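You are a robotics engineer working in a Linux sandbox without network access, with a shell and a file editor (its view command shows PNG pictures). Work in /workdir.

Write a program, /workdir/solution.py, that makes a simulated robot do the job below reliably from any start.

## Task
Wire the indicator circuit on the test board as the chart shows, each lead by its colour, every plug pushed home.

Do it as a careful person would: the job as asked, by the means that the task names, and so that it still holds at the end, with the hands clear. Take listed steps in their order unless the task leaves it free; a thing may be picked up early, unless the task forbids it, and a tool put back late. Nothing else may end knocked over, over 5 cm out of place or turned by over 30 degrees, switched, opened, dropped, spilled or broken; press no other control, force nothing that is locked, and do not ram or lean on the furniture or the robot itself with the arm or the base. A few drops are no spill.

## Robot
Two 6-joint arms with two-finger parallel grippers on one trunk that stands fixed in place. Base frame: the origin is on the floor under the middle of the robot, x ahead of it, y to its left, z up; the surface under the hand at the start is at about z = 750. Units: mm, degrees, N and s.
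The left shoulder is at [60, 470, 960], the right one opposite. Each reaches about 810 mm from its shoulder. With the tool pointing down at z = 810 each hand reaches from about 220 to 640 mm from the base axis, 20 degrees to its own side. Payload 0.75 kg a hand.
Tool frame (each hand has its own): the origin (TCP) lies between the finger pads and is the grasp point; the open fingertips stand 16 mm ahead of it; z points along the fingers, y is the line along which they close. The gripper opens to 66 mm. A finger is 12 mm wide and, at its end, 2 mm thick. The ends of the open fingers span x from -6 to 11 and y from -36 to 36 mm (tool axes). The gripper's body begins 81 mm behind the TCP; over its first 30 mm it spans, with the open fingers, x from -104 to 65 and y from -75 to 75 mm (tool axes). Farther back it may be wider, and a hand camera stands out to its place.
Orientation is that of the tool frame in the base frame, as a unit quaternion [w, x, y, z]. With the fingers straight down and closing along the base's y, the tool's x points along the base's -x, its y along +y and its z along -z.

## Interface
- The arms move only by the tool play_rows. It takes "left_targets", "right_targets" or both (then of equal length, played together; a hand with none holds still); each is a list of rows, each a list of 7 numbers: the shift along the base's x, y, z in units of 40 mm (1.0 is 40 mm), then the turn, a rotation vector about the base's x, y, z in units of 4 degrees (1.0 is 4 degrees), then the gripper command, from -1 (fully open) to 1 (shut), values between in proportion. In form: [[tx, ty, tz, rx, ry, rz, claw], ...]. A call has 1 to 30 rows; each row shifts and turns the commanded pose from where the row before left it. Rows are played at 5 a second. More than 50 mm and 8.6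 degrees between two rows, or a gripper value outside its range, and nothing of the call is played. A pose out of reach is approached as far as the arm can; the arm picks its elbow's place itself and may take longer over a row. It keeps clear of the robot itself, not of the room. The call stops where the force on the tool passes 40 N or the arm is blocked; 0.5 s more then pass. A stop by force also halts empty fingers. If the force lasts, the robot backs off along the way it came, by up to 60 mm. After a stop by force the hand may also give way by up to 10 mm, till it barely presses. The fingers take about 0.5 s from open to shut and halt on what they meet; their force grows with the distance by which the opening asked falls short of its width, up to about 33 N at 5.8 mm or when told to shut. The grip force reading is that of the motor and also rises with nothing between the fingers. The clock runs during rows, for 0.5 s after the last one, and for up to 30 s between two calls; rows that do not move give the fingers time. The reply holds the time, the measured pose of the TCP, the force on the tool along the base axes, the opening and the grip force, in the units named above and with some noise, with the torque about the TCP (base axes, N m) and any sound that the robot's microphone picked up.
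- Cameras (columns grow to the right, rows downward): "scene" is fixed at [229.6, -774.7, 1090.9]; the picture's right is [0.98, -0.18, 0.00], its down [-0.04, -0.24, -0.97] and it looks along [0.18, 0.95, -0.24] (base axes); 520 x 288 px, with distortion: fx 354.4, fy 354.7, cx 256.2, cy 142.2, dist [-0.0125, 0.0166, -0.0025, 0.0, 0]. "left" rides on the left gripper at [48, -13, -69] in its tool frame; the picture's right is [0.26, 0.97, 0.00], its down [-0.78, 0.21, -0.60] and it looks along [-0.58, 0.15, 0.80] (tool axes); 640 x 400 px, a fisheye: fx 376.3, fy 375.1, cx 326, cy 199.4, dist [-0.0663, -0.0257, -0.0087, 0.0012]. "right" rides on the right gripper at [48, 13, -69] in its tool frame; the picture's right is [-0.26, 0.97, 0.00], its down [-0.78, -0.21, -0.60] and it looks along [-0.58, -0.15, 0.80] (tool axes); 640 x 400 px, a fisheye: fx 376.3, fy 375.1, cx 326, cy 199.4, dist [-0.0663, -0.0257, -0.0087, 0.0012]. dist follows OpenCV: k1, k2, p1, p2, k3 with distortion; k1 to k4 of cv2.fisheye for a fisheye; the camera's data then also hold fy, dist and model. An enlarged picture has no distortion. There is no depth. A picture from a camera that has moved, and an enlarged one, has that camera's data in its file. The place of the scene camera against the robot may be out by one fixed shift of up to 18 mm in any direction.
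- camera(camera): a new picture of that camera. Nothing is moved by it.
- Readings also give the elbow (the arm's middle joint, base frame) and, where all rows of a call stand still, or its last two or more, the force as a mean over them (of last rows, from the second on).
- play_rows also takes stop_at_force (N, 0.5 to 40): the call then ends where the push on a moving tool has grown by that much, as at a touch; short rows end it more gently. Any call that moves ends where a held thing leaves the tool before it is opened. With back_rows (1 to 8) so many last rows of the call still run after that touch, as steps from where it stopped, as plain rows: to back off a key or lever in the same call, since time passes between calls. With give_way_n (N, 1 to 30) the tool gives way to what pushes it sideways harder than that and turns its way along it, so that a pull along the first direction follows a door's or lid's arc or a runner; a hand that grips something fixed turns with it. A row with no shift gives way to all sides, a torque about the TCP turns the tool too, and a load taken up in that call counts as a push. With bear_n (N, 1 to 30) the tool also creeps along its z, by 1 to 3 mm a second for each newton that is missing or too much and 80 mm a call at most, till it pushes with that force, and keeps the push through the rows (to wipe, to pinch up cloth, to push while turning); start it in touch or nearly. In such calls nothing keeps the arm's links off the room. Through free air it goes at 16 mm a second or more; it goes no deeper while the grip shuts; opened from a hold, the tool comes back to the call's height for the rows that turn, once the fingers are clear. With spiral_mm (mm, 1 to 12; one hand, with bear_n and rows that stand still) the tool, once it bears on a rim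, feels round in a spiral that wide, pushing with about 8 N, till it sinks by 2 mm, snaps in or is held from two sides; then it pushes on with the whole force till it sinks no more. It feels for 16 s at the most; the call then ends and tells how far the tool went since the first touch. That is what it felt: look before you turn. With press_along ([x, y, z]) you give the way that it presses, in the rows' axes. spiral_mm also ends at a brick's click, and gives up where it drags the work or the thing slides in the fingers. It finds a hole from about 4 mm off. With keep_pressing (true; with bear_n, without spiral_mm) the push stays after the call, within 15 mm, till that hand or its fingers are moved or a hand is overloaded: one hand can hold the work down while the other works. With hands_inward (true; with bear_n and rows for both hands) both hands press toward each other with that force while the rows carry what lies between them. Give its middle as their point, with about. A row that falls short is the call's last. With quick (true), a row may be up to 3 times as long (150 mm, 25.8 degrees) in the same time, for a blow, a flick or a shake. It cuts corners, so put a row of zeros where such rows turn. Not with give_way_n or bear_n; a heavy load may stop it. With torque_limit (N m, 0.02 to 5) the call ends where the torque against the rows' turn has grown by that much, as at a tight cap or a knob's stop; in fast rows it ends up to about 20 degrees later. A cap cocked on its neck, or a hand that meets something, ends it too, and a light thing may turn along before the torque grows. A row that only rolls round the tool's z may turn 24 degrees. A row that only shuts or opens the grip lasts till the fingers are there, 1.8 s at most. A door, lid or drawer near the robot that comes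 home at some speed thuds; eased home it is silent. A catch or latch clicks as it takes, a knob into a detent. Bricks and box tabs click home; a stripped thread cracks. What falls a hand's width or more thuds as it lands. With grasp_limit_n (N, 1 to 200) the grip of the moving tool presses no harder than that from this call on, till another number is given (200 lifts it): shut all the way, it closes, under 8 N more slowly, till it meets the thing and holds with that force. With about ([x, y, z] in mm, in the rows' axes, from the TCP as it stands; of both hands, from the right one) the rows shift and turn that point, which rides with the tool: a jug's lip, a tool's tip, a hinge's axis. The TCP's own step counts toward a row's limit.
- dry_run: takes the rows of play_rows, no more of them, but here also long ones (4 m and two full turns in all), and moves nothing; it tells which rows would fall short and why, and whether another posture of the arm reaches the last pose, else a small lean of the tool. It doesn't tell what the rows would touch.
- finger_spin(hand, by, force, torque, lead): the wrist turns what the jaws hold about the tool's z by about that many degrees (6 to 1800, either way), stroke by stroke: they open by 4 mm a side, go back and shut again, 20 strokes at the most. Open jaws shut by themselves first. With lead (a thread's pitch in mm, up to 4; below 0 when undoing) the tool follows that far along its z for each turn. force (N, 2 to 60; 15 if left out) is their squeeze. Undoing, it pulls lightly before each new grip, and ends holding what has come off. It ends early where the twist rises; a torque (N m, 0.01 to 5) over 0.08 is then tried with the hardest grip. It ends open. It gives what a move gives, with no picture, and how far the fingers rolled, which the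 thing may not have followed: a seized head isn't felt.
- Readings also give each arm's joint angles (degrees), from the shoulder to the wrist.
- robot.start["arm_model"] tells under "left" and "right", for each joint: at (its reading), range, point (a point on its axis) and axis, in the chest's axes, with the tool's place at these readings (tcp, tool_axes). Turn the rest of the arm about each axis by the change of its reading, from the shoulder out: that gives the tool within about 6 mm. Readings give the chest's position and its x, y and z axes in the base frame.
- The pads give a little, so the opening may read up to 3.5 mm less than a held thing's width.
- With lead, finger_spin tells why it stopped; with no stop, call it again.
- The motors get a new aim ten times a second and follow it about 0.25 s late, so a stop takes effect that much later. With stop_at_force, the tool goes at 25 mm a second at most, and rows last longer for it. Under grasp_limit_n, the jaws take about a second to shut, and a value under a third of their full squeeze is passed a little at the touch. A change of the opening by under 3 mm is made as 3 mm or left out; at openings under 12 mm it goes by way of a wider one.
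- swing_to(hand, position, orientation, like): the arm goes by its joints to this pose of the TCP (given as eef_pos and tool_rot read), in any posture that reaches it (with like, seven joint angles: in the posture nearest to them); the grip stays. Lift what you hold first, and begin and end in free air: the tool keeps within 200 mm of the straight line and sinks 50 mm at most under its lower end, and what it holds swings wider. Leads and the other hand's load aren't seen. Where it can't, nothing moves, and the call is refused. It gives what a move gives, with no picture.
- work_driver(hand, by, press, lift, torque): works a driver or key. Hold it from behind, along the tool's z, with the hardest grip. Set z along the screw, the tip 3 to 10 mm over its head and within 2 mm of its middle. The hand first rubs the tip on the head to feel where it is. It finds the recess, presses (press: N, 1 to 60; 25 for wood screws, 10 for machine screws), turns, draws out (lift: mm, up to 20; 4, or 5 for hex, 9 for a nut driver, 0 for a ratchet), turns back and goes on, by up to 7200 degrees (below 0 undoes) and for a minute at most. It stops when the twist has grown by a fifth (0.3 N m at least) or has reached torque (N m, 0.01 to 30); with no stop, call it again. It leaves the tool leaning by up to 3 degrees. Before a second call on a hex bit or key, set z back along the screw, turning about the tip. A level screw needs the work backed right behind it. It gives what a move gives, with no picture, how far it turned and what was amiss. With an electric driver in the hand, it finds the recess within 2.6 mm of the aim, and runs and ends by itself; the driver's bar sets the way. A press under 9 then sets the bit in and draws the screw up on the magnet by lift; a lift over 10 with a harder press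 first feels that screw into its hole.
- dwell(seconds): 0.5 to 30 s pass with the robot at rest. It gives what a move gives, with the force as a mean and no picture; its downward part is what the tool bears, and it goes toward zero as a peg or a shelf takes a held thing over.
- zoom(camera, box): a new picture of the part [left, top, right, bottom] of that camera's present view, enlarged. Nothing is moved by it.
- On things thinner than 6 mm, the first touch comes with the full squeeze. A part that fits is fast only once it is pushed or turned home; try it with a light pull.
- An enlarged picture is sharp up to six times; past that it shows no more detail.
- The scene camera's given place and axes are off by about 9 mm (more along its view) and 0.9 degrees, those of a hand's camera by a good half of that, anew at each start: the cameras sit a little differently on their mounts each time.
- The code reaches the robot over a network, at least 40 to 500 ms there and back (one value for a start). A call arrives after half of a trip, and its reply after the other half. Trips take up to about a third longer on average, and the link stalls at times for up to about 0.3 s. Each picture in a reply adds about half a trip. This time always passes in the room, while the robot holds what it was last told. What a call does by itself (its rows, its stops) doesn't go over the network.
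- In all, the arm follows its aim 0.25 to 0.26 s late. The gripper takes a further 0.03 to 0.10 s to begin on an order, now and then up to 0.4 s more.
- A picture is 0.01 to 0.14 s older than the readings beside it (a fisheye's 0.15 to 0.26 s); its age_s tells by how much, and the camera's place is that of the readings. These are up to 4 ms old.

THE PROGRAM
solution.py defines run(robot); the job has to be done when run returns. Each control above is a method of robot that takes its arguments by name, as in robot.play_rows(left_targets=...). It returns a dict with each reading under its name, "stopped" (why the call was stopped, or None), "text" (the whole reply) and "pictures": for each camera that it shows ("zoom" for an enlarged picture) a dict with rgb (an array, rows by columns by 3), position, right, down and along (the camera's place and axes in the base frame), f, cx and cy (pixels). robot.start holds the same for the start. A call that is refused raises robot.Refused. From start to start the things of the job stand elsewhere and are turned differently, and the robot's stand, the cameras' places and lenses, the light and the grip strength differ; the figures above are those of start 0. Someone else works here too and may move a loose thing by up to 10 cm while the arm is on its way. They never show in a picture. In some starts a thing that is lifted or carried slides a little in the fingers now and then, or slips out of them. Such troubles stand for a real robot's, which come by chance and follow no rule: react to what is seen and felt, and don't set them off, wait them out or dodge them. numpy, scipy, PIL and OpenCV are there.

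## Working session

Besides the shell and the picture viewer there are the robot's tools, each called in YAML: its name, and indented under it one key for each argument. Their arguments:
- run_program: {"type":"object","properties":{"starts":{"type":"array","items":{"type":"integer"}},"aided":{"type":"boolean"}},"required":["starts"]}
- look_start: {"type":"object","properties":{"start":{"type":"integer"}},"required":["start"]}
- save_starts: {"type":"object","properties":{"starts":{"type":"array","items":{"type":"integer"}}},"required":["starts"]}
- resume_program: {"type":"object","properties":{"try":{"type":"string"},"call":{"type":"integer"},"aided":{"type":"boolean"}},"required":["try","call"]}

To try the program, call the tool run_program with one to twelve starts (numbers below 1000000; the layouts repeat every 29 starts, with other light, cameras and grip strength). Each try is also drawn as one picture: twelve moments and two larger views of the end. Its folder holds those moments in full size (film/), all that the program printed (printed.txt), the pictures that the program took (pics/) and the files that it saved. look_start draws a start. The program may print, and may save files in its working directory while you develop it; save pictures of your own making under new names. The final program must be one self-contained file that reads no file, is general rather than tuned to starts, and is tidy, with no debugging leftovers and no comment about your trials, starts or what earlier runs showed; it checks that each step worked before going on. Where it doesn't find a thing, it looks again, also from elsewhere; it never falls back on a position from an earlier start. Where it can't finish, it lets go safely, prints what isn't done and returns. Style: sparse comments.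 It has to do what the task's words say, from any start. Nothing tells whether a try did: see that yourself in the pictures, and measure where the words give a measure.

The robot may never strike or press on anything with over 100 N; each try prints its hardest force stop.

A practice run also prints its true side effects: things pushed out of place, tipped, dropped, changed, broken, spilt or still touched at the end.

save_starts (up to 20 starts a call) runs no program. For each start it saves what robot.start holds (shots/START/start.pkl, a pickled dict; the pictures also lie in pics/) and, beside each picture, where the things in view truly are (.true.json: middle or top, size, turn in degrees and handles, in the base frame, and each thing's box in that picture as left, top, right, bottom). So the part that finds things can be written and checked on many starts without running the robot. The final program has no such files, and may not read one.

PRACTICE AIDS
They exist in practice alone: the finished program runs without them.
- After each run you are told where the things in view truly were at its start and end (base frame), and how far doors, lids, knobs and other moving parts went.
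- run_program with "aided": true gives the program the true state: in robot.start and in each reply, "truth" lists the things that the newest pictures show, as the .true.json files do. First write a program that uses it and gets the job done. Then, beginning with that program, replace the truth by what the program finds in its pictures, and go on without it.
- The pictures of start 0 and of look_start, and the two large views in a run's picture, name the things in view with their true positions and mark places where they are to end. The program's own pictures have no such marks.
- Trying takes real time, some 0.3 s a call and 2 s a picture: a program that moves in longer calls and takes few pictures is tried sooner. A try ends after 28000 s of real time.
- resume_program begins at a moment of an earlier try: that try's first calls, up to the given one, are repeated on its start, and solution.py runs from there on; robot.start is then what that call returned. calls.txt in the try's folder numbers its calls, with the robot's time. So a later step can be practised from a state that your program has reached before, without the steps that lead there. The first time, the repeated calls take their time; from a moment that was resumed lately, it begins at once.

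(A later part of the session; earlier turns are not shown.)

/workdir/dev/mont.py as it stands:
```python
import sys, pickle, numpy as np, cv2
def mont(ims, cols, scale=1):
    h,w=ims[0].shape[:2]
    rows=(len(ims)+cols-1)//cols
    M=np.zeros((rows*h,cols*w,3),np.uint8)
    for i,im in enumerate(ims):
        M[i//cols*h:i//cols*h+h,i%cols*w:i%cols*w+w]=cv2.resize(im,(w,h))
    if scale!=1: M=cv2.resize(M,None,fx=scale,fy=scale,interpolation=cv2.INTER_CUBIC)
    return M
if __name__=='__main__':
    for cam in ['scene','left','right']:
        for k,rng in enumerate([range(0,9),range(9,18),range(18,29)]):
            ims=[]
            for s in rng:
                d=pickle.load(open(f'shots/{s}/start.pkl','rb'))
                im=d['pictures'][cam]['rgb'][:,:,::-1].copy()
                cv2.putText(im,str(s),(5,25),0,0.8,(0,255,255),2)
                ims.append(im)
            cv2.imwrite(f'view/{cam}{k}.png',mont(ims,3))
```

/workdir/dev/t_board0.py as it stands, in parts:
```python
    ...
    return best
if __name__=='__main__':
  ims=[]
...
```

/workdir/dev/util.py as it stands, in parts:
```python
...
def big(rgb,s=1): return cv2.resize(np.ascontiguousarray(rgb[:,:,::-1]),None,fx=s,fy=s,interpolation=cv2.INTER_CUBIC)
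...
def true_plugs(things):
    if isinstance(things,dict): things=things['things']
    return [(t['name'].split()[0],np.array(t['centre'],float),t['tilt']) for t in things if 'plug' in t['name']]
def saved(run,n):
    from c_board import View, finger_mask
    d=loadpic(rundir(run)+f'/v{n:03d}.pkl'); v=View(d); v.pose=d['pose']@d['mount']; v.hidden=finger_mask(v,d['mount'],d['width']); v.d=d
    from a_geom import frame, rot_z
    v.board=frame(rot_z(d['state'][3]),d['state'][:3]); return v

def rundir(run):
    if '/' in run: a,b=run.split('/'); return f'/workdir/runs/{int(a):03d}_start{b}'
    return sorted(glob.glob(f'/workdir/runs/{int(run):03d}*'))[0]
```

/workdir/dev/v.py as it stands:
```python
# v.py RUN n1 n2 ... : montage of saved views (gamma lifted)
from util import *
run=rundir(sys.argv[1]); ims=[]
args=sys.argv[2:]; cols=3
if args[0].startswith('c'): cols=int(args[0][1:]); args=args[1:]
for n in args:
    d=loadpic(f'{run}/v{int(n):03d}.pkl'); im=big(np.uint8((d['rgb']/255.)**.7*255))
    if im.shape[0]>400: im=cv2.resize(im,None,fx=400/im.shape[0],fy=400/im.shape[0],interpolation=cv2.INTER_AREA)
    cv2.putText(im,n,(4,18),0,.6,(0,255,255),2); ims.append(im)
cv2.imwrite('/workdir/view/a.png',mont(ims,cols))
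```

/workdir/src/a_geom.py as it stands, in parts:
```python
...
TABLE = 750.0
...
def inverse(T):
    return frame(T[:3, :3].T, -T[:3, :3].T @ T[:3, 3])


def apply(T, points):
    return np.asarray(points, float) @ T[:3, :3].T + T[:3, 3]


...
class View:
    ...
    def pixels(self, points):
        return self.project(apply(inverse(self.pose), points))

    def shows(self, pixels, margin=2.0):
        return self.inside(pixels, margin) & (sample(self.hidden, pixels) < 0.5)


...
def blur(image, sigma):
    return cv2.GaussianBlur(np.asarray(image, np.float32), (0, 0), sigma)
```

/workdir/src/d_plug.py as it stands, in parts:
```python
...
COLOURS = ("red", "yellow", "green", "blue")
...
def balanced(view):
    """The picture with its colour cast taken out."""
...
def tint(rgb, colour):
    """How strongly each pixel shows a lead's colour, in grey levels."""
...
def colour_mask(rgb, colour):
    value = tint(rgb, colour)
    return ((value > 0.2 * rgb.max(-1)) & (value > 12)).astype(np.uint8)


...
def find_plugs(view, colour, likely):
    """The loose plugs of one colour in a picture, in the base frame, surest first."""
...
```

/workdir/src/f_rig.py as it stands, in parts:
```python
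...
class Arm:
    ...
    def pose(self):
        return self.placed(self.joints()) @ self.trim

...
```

View /workdir/runs/030_start1/film.png

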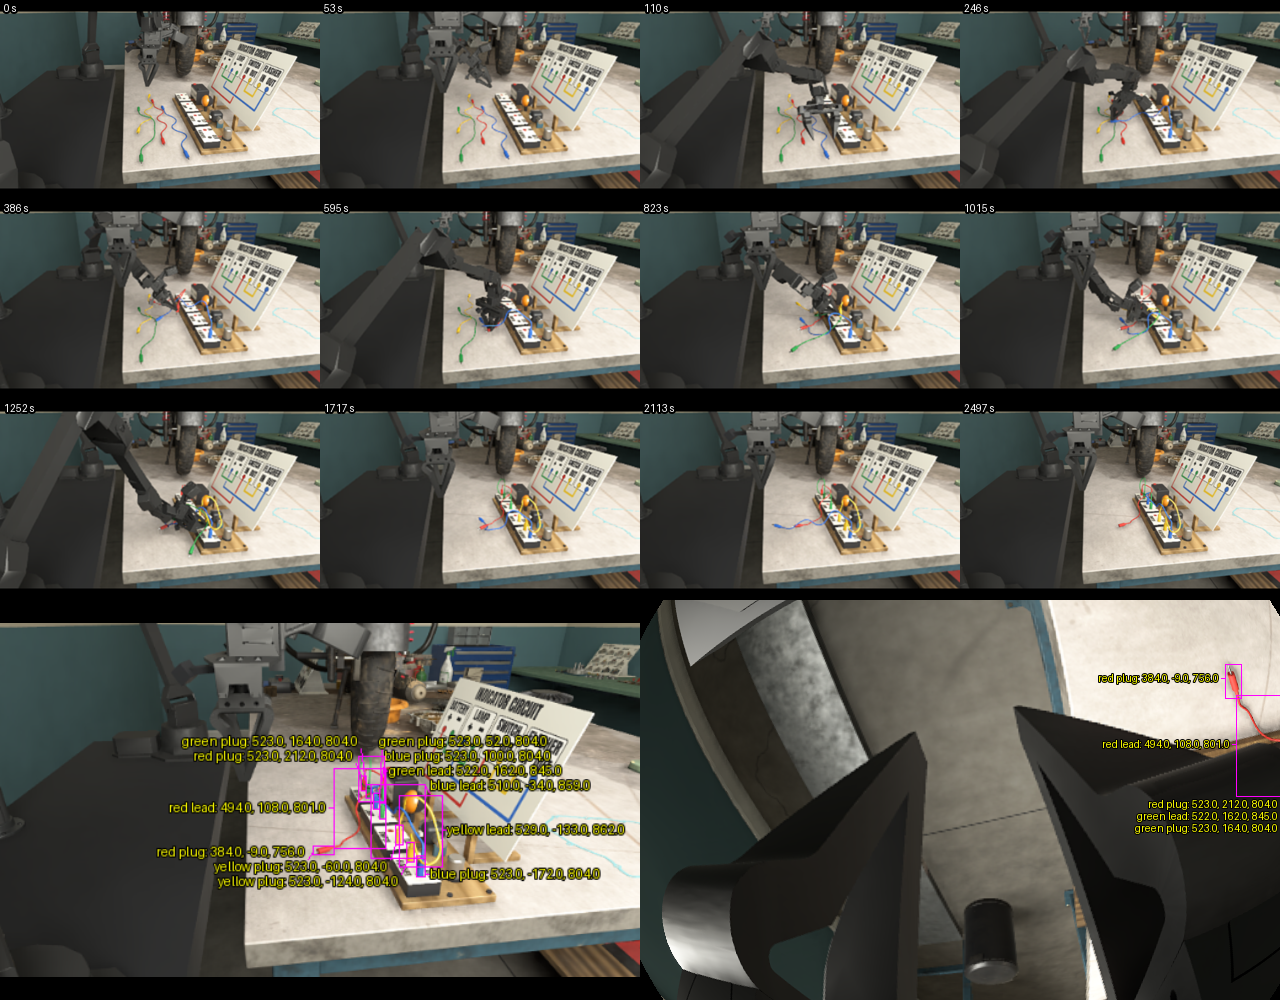

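```bash
cd /workdir && for s in 2 5; do echo "--- $s"; grep -E '^(==|!!|down)' runs/030_start$s/log.txt | cut -c1-110 | awk '/^down/{split($0,a,/[][]/); n=split(a[2],b," "); printf " |d%.0f", b[3]; next} {printf "\n%s", $0}' | sed -e 's/ a [a-z]* plug//' | head -62; echo; done
```

```text
--- 2

== red [478. 376. 750.] 76 0 left 38 0.3 32 |d1
== relay red [397.  31. 749.] -123 left 20 [386.  49. 756.] -122 0.6 78 |d2
== red [385.  50. 750.] -124 4 left 32 3.8 112
!! red has turned out of reach 117
== red [384.  50. 750.] -124 4 left 32 3.8 124
!! red has turned out of reach 127
== relay red [384.  50. 749.] -124 left 20 [385.  50. 756.] -122 12.5 134 |d5
== blue [377. 276. 755.] 91 2 left 38 2.8 158 |d1
== blue [382. -75. 756.] -120 7 left 38 2.6 220 |d6
== green [333. -41. 755.] -90 3 left 38 0.4 276 |d2
== green [338. 313. 760.] 139 1 left 38 0.2 323 |d2
== yellow [254. 241. 746.] 89 5 left 38 0.3 380 |d7
== yellow [ 268. -118.  756.] -177 6 right 38 0.1 448 |d3
== unplug red 508
== put down red left [364. 377. 756.] 107 535
== red [383. 342. 760.] 136 0 left 32 30.9 556
!! red has turned out of reach 560
== relay red [383. 342. 758.] 138 left 20 [339. 403. 756.] 116 7.3 568 |d-4
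== relay red [384. 316. 750.] 176 left 20 [339. 403. 756.] 116 1.5 608 |d1
== relay red [342. 410. 756.] 132 left 20 [289. 402. 756.] 114 1.3 710 |d1
== red [287. 397. 756.] 143 4 left 38 57.6 766 |d1
== unplug red 829
== put down red left [313. -48. 755.] -142 853
== relay red [331.  -8. 750.] -130 right 10 [ 288. -199.  755.] -118 4.1 927 |d-4
== relay red [379.  83. 750.] 75 left 20 [287. 401. 755.] 114 4.0 1020 |d-2
== red [309.  48. 750.] -83 0 left 38 0.3 1061 |d-2
== red [334. 405. 751.] -178 4 left 38 0.2 1137 |d1
!! inspect 5 yellow None
!! inspect 7 blue None
== unplug yellow 1237
== put down yellow right [288.  76. 755.] 151 1260
== unplug blue 1311
== put down blue left [363. 226. 755.] 125 1337
== blue [374. 225. 764.] 151 2 left 32 57.0 1374 |d3
== unplug blue 1434
== put down blue left [313. 276. 755.] 151 1460
== blue [342. 264. 759.] 168 2 left 38 59.1 1495
!! blue has turned out of reach 1498
== relay yellow [306.  69. 753.] 157 left 20 [287. 401. 755.] 114 4.1 1564 |d1
!! yellow stopped in row 18 (left hand): the held thing left the tool; the commanded pose is now the measured 
== yellow [343. 176. 752.] 180 6 left 32 61.3 1606 |d4
== unplug yellow 1663
== put down yellow right [ 288. -199.  755.] -155 1691
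== blue [343. 265. 763.] 175 7 left 32 37.6 1766 |d-1
!! blue sits awkwardly in the fingers 1789
== put down blue left [287. 400. 755.] 135 1790
!! yellow no yellow plug can be reached 1867
!! yellow no yellow plug can be reached 1931
!! yellow no yellow plug can be reached 1995
== blue [315. 373. 755.] 103 7 left 38 52.6 2021 |d1
== unplug blue 2082
== put down blue right [ 288. -150.  755.] -172 2110
== blue [ 292. -148.  758.] -152 7 right 38 20.5 2144 |d2
== unplug blue 2229
== put down blue right [ 414. -200.  755.] -100 2255
!! yellow no yellow plug can be reached 2327
!! yellow no yellow plug can be reached 2391
!! yellow no yellow plug can be reached 2455
== relay blue [ 418. -183.  756.] -128 right 20 [ 413. -200.  755.] -100 0.7 2481 |d7
== relay blue [ 416. -184.  757.] -130 right 20 [ 413. -200.  755.] -101 0.5 2534 |d5
== relay blue [ 417. -185.  756.] -132 right 20 [ 413. -200.  755.] -100 0.5 2586 |d3

--- 5

== red [453. 192. 752.] 91 0 left 35 19.0 30 |d2
== relay red [ 457. -119.  749.] -87 right 10 [364. -26. 756.] -130 1.8 70 |d1
== relay red [360. -30. 753.] -151 left 20 [364. -26. 756.] -130 0.5 101 |d6
== relay red [360. -33. 755.] -153 right 10 [364. -27. 756.] -130 0.5 134 |d2
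== relay red [358. -31. 752.] -149 left 20 [364. -27. 756.] -130 0.6 168 |d5
== relay red [358. -33. 751.] -153 right 10 [364. -27. 756.] -130 0.6 201 |d1
== relay red [358. -33. 752.] -152 left 20 [364. -27. 756.] -130 0.6 243 |d9
!! red is not properly in the fingers 261
== blue [ 399. -248.  753.] -101 7 right 38 19.1 265
!! blue is no longer where it was 267
== blue [ 411. -199.  756.] -96 7 right 38 43.4 277 |d2
!! again False
== blue [541.  95. 803.] 17 2 left 38 0.1 365 |d7
!! blue is not properly in the fingers 389
== unplug blue 416
== put down blue right [ 391. -251.  756.] -116 445
== yellow [373. 169. 750.] 78 5 left 38 2.3 454 |d2
== yellow [ 273. -182.  749.] -124 6 right 38 0.2 500 |d3
== green [ 354. -187.  753.] -89 3 right 38 0.3 539
!! green is no longer where it was 543
== green [353.  68. 755.] 122 3 right 38 8.2 565 |d0
== relay green [ 379. -237.  757.] -129 right 0 [290.  73. 756.] 164 9.8 611 |d-3
== relay green [320.  46. 757.] 136 left 20 [290.  98. 756.] 159 1.0 644 |d7
== relay green [321.  71. 757.] 134 left 20 [290.  98. 756.] 159 0.8 674 |d6
== relay green [322.  69. 757.] 133 left 20 [290.  98. 756.] 159 0.8 703 |d1
== relay red [403. -86. 749.] -111 right 10 [365. -26. 756.] -130 1.1 743 |d5
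== relay red [362. -30. 749.] -147 left 20 [365. -26. 756.] -130 6.5 776 |d1
== relay red [362. -31. 751.] -147 left 20 [365. -26. 756.] -130 6.5 811 |d8
!! red is not properly in the fingers 830
== put down red left [365. -26. 756.] -130 831
== green [307.  85. 758.] 141 1 left 35 1.9 847 |d3
!! green sits awkwardly in the fingers 866
== put down green left [290.  98. 756.] 159 867
== relay green [310.  72. 756.] 138 left 20 [290.  98. 756.] 159 0.7 883 |d7
== green [310.  75. 756.] 137 1 left 32 3.7 913
!! green has turned out of reach 917
== green [310.  75. 757.] 138 1 left 32 3.7 924
!! green has turned out of reach 928
== relay blue [ 392. -259.  760.] -151 right 20 [ 416. -276.  756.] -99 6.7 955 |d0
== relay blue [ 415. -274.  755.] -115 right 20 [ 291. -302.  756.] -118 3.4 1050 |d1
== blue [ 302. -286.  759.] -146 7 right 38 19.4 1110 |d2
== unplug blue 1153
== put down blue right [ 341. -301.  756.] -112 1180
== blue [ 344. -304.  757.] -145 7 right 38 19.1 1199 |d6
== blue [443.  -1. 758.] 41 2 right 38 0.2 1267 |d8
!! blue is not properly in the fingers 1286
== put down blue right [315. -77. 756.] 146 1287
== blue [319. -76. 758.] 151 2 right 38 0.2 1302
!! blue has turned out of reach 1305
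== unplug red 1332
== put down red left [289. 223. 756.] 167 1357
== blue [320. -80. 760.] 154 2 right 38 0.2 1371 |d4
!! again False
!! again False
!! blue has slid in the fingers 1486
== put down blue right [390.  -1. 756.] 122 1488
== relay blue [395.  -3. 762.] 149 right 20 [390.  -1. 756.] 122 0.5 1507 |d-2
== relay blue [391.  -1. 762.] 147 right 20 [390.  -1. 756.] 122 0.4 1538 |d7
== relay green [320.   4. 756.] 124 right 20 [290.  49. 756.] 170 1.3 1568 |d6
== relay green [295.  42. 757.] 150 right 20 [290.  49. 756.] 170 0.9 1599 |d7
== relay green [293.  41. 759.] 150 right 20 [290.  49. 756.] 170 0.9 1627 |d8
```

```bash
cd /workdir && awk '/^== blue \[382. -75/,/^== green \[333/' runs/030_start2/log.txt | grep -v '^close' | cut -c1-130 | tail -22; awk '/^== yellow \[254/,/^== yellow \[ 268/' runs/030_start2/log.txt | grep -v '^close' | cut -c1-130 | tail -14; awk '/^== yellow \[ 268/,/^== put down red/' runs/030_start2/log.txt | grep -v '^close' | cut -c1-130 | tail -8; grep -A3 -E '^== yellow \[ 294. -268.  760.\] -154 6' runs/030_start4/log.txt | cut -c1-150;  grep -B3 -A2 -E '^== blue \[541' runs/030_start5/log.txt | cut -c1-150
```

```text
== blue [382. -75. 756.] -120 7 left 38 2.6 220
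seen 53 [381.38 -76.34 757.75] [-0.5  -0.86 -0.08] 0.97 (array([385., -82., 756.]), 90)
touch [8.9 9.5 9.2] [2.7, -2.8, 0.6]
down [ 1.21 -1.46  6.24]
held 57 10.7 [-0.73  0.22 10.62] 49.6 0.48
59 c240 tip [-46.5  45.7  16.2] mid [-44.5  43.8] load [-1.   0.  11.1] 56.1 0.72 157/264 ([481, -82, 832], 4)
   free [-1.1  0.1 12.1] 50.9 0.68 kept 0.64
61 c243 tip [ 0.3 -0.   8.9] mid [ 0.6 -0.2] load [ 0.  -0.  11.8] 56.1 0.64 89/105 ([527, -124, 826], 2)
   dab [2.2 0.8 5. ] [2.2 1.  0.4] [2.1 0.9 0.1]
   dab [2.8 0.5 0.7] [3.  0.3 0.2] [2.9 0.3 0. ]
   dab [0.7 3.1 0.5] [1.5 2.2 0.2] [ 2.   1.5 -0.3]
   dab [2.2 2.4 0.6] [ 3.6  1.8 -0.1] [ 4.   1.6 -0.1]
   dab [2.6 0.4 3.1] [3.4 1.9 0. ] [ 3.4  1.8 -0.3]
   dab [ 5.4 -1.2  2.6] [ 5.6 -0.   0.1] [ 6.5 -0.1 -0.5]
   dab [-0.1  4.6 -2.5] [ 0.5  3.9 -3. ] [ 1.9  3.9 -3.8] [ 2.4  3.5 -3.4]
   hole [ 3.2  1.9 -2.3] [ 4.1 -0.6 -0.4] [ 5.5 -0.3 -4.1]
   press [0. 0.] 8 gap 9.0 [6.2 0.1] [-0.6  0.6  0.6] [-6.7, 7.7, 11.0] 
   press [2. 0.] 15 gap -3.1 [2.7 4.6] [2.6 2.7 0.6] [-11.5, 10.9, 18.5] 
   read gap -3.1
63 c273 tip [  3.4   6.2 -17.9] mid [4.9 5.1] load [ 1.4  0.6 12.7] 56.1 0.1 94/113 ([530, -119, 805], 63)
plugs green [([333.0, -41.0, 755.0], -90, np.float64(1.0)), ([333.0, 311.0, 755.0], 90, np.float64(1.0))]
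== green [333. -41. 755.] -90 3 left 38 0.4 276
   dab [-0.4  0.7  0.7] [-0.5  1.2  0.3] [-0.5  1.3 -0. ]
   dab [0.2 2.3 0.9] [ 0.6  0.7 -0.3] [ 0.7  0.6 -0.5]
   dab [ 0.9 -0.1  1.3] [ 0.9 -0.5 -0. ] [ 0.7 -0.7 -0.4]
   dab [ 2.8 -0.4  0.4] [ 2.6 -0.6 -0.2] [ 2.9 -0.8 -0.4]
   dab [-3.3  2.3 -2.1] [-3.4  0.6 -2. ] [-3.9  0.6 -2.6]
   dab [-0.1  1.8 -1.8] [ 0.6  1.1 -2.3] [ 0.4  1.  -2.6]
   dab [-0.2  0.8 -2.1] [-0.7  0.9 -2.5] [-1.   0.8 -2.9]
   dab [-0.3  0.1 -1.9] [ 0.7 -1.8 -2.5] [ 0.4 -2.  -2.9]
   hole [-4.2  2.5 -5. ] [-2.   3.1 -6.5]
   press [0. 0.] 14 gap -4.0 [-8.7  4.1] [-0.   1.4  0.5] [0.4, -1.2, 14.9] 
   read gap -4.0
97 c442 tip [ -8.7   4.5 -18.1] mid [-8.1  4.8] load [ 0.6  0.7 14.4] 57.7 0.14 203/227 ([521, -6, 805], 67)
plugs yellow [([268.0, -118.0, 756.0], -177, np.float64(1.0))]
== yellow [ 268. -118.  756.] -177 6 right 38 0.1 448
   press [0. 0.] 14 gap 0.8 [-0.1 -0.7] [ 0.5  1.  -0.3] [4.4, 0.4, 11.1] 
   press [0. 0.] 14 gap 0.8 [ 0.2 -0.8] [ 0.5  0.6 -0.4] [4.4, 3.3, 17.6] 
   read gap 0.8
109 c483 tip [ -0.7   0.1 -13.6] mid [-0.5 -0.1] load [-0.5 -0.  11.2] 53.8 0.73 196/242 ([523, -74, 804], 1)
plugs red [([470.0, 25.0, 756.0], -125, np.float64(0.66))]
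== unplug red 508
126 c534 tip [18.2 -4.8 25.4] mid [19.4 -5.4] load [ 4.4  0.3 12.9] 62.5 0.84 None ([542, 257, 843], 5)
== put down red left [364. 377. 756.] 107 535
== yellow [ 294. -268.  760.] -154 6 right 38 0.2 497
!! yellow a yellow plug is no longer where it was 500
plugs yellow [([294.0, -268.0, 758.0], -155, np.float64(0.93))]
== yellow [ 294. -268.  758.] -155 6 right 38 0.2 506
   read gap 0.3
78 c358 tip [ -0.9  -0.  -13.4] mid [-0.9 -0.2] load [-0.4 -0.3 10.3] 48.1 0.84 168/218 ([522, -222, 804], 2)
plugs blue [([541.0, 95.0, 803.0], 17, np.float64(0.9))]
== blue [541.  95. 803.] 17 2 left 38 0.1 365
seen 80 [541.61  94.82 800.22] [ 0.95  0.29 -0.14] 0.94 (array([542.,  92., 800.]), 94)
close 81 [540.24  94.31 802.86] [ 0.94  0.28 -0.18] 0.68
```

```bash
cd /workdir/dev && python3 - <<'EOF'
from util import *
import pickle
# first picture after a given call
def pic_at(run,call):
    c=pickle.load(open(rundir(run)+'/ctx.pkl','rb')); k=min(n for n in c if n>=call); return c[k]['n']
print(pic_at('30/4',497),pic_at('30/4',501), pic_at('30/2',498), pic_at('30/2',509), pic_at('30/5',266),pic_at('30/5',365))
EOF
```

```text
119 120 114 118 60 79
```

```bash
cd /workdir/dev && python3 v.py 30/4 c2 119 120 && cp ../view/a.png ../view/b.png && python3 v.py 30/2 c2 111 112 && python3 - <<'EOF'
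import cv2, numpy as np
a=cv2.imread('/workdir/view/b.png'); b=cv2.imread('/workdir/view/a.png'); cv2.imwrite('/workdir/view/a.png',np.vstack([a,b]))
EOF
```

```text
(no output)
```

View /workdir/view/a.png

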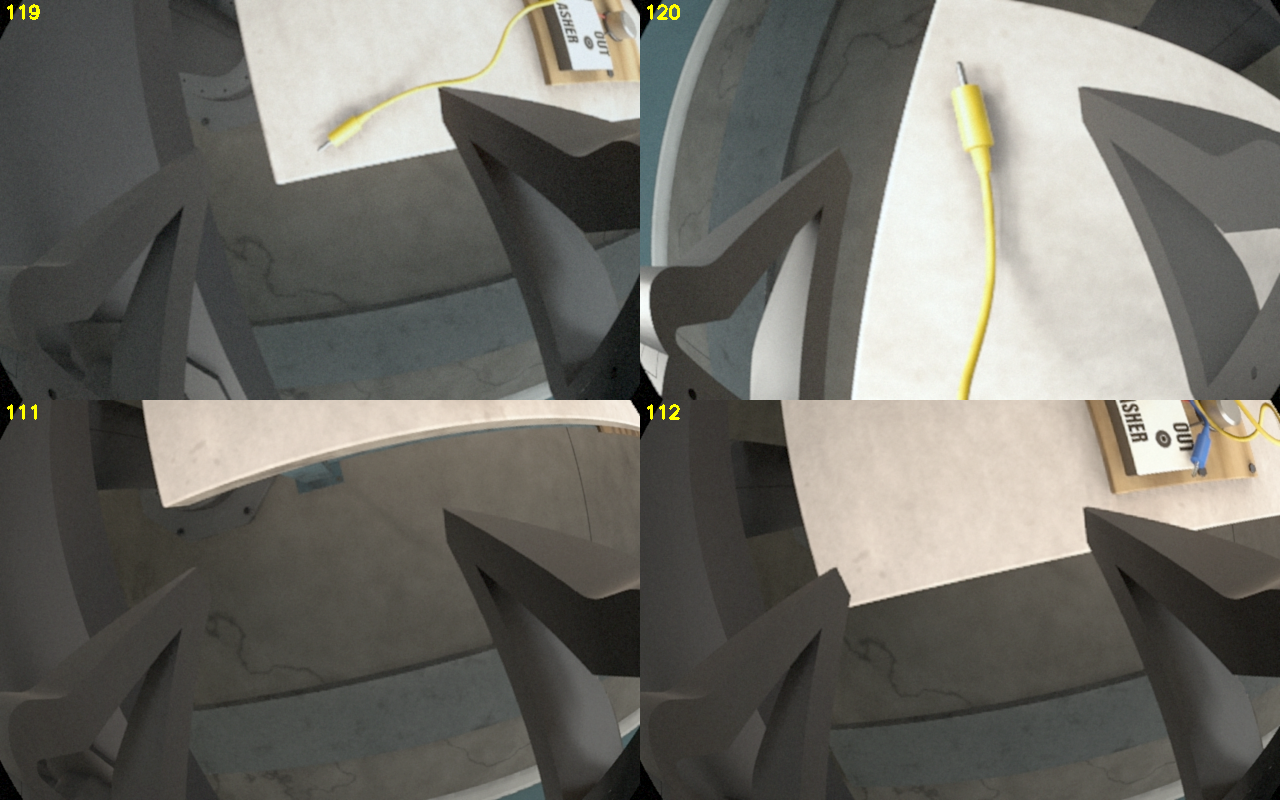

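```bash
cd /workdir/dev && cat > evf.py <<'EOF'
# evf.py RUN.. : misses / false finds of find_plugs on saved full views
from util import *
from d_plug import *
from multiprocessing import Pool
def one(job):
    run,n=job; v=saved(run,n); d=v.d
    if v.model!='fisheye' or d['load'] is not None or d['truth'] is None or n<8: return []
    out=[]; tr=true_plugs(d['truth'])
    def likely(p):
        x,y,z=apply(inverse(v.board),p); return p[2]<TABLE+110 and not (x>112 and abs(y)<250)
    for col in COLOURS:
        T=[c for k,c,t in tr if k==col and t>40 and c[2]>740]
        F=[p for p in find_plugs(v,col,likely) if TABLE-25<p.centre[2]<TABLE+110 and not any(np.linalg.norm(p.centre-c)<25 for k,c,t in tr if t<=40)]
        for c in T:
            px=v.pixels(c+np.array([[0,0,0],[22,0,0],[-22,0,0],[0,22,0],[0,-22,0.]]))
            r=np.linalg.norm(c-v.pose[:3,3])
            if v.shows(px,6).all() and r<360:
                f=[p for p in F if np.linalg.norm((p.centre-c)[:2])<22]
                out.append(('hit' if f else 'miss',run,n,col,round(r),round(f[0].quality,2) if f else 0,px[0].round().tolist()))
        for p in F:
            if not any(np.linalg.norm((p.centre-c)[:2])<30 for c in T): out.append(('false',run,n,col,round(np.linalg.norm(p.centre-v.pose[:3,3])),round(p.quality,2),v.pixels(p.centre).round().tolist()))
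    return out
if __name__=='__main__':
    jobs=[(f'{r}/{p.split("start")[1].split("/")[0]}',int(p[-7:-4])) for r in sys.argv[1:] for p in sorted(glob.glob(f'/workdir/runs/{int(r):03d}_start*/v???.pkl'))]
    R=[x for o in Pool().map(one,jobs,8) for x in o]; pickle.dump(R,open('evf.pkl','wb'))
    for col in COLOURS: print(col,{k:sum(r[0]==k and r[3]==col for r in R) for k in ('hit','miss','false')}, 'q<.8:',sum(r[0]=='hit' and r[3]==col and r[5]<.8 for r in R))
    for kind in ('miss','false'):
        ims=[]; S=[r for r in R if r[0]==kind]; S=S[::max(1,-(-len(S)//36))]
        for r in S:
            im=big(saved(r[1],r[2]).rgb); h=int(np.clip(376*32/r[4],30,110)); im=cv2.copyMakeBorder(im,120,120,120,120,0); u,w=int(r[6][0])+120,int(r[6][1])+120
            im=cv2.resize(im[w-h:w+h,u-h:u+h],(130,130)); cv2.putText(im,f'{r[1]} {r[2]} {r[3][0]}{r[5] or ""}',(2,11),0,.38,(255,0,255),1); ims.append(im)
        if ims: cv2.imwrite(f'/workdir/view/{kind}.png',mont(ims,12))
EOF
nproc; time python3 evf.py 30
```

```text
2
red {'hit': 186, 'miss': 27, 'false': 45} q<.8: 28
yellow {'hit': 167, 'miss': 27, 'false': 27} q<.8: 37
green {'hit': 147, 'miss': 3, 'false': 71} q<.8: 1
blue {'hit': 297, 'miss': 31, 'false': 22} q<.8: 27
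real	4m5.851s
user	6m9.577s
sys	0m15.082s
```

View /workdir/view/miss.png

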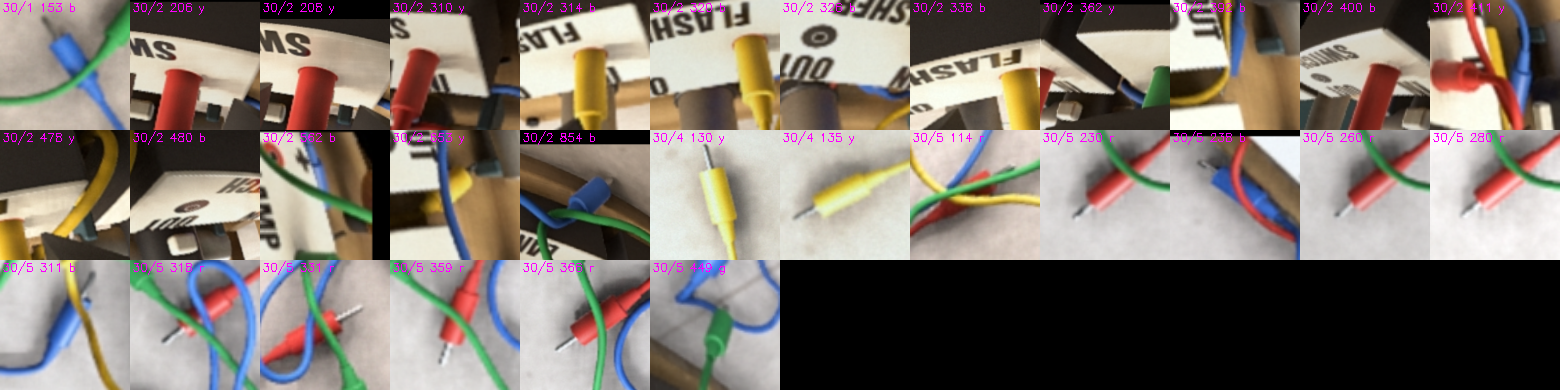

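View /workdir/view/false.png

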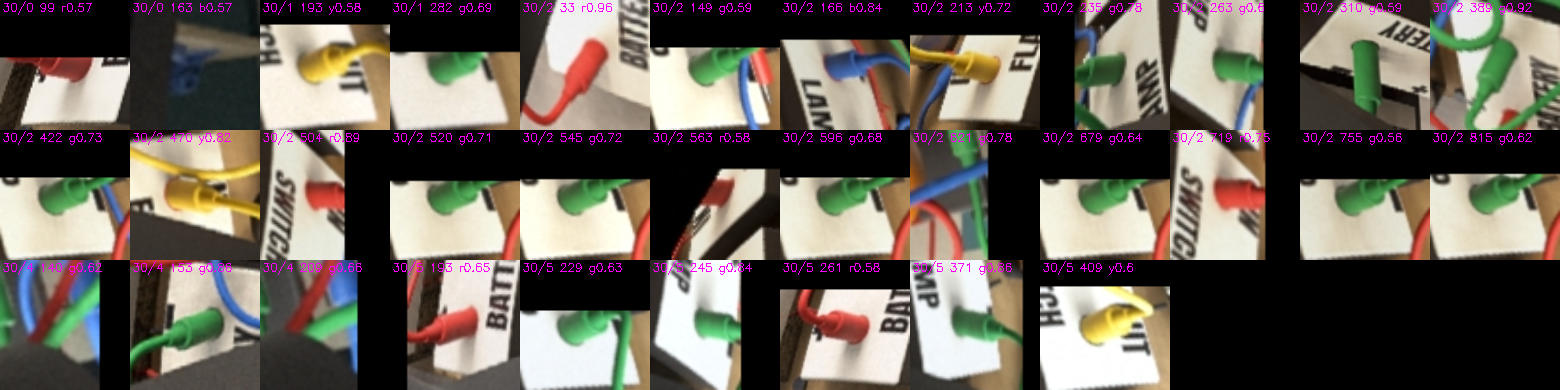

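```bash
cd /workdir/dev && cat > t2.py <<'EOF'
from util import *
from d_plug import *
ims=[]
for run,n,c in (('30/4',120,(332,120)),('30/4',130,None),('30/4',135,None)):
    v=saved(run,n); t=[c for k,c,t in true_plugs(v.d['truth']) if k=='yellow' and t>40][0]; u,w=v.pixels(t).round().astype(int)
    rgb=balanced(v); val=tint(rgb,'yellow'); m=colour_mask(rgb,'yellow')
    print(n,u,w,'cast',(blur(v.rgb,.7)/rgb)[200,300]); print(v.rgb[w,u-24:u+25:4].T); print(val[w,u-24:u+25:4].round())
    sl=np.s_[max(w-70,0):max(w-70,0)+140,u-70:u+70]
    ims+=[big(np.uint8(np.clip(rgb,0,255))[sl],2),big(np.dstack([np.uint8(np.clip(val*2,0,255))]*2+[m*255])[sl],2)]
cv2.imwrite('/workdir/view/a.png',mont(ims,6))
EOF
python3 t2.py
```

```text
120 326 117 cast [1.02 1.01 0.96]
[[216 211 197 193 232 229 234 234 229 206 170 147  99]
 [211 204 189 183 239 245 247 238 213 176 144 127  94]
 [197 189 174 158 157 201 208 134  74  36  32  61  89]]
[  0.   0.   0.  10.  53.   0.   0.  83. 118. 108.  86.  44.   0.]
130 329 97 cast [1.02 1.01 0.97]
[[208 201 199 211 231 230 229 230 220 194 164 102 104]
 [197 194 189 210 244 245 242 229 199 163 140  96 100]
 [183 178 171 163 187 216 164 106  64  38  46  82  95]]
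[  0.   0.   0.  38.  19.   0.  42. 114. 110.  93.  66.   5.   0.]
135 333 80 cast [1.02 1.01 0.97]
[[161 165 188 217 229 226 224 227 228 220 205 197 210]
 [153 142 161 194 223 230 236 238 239 226 197 189 203]
 [143  71  42  61  98 132 174 196 181 166 164 176 190]]
[  0.  43.  89. 105. 112.  79.  30.  11.  25.  38.  19.   0.   0.]
```

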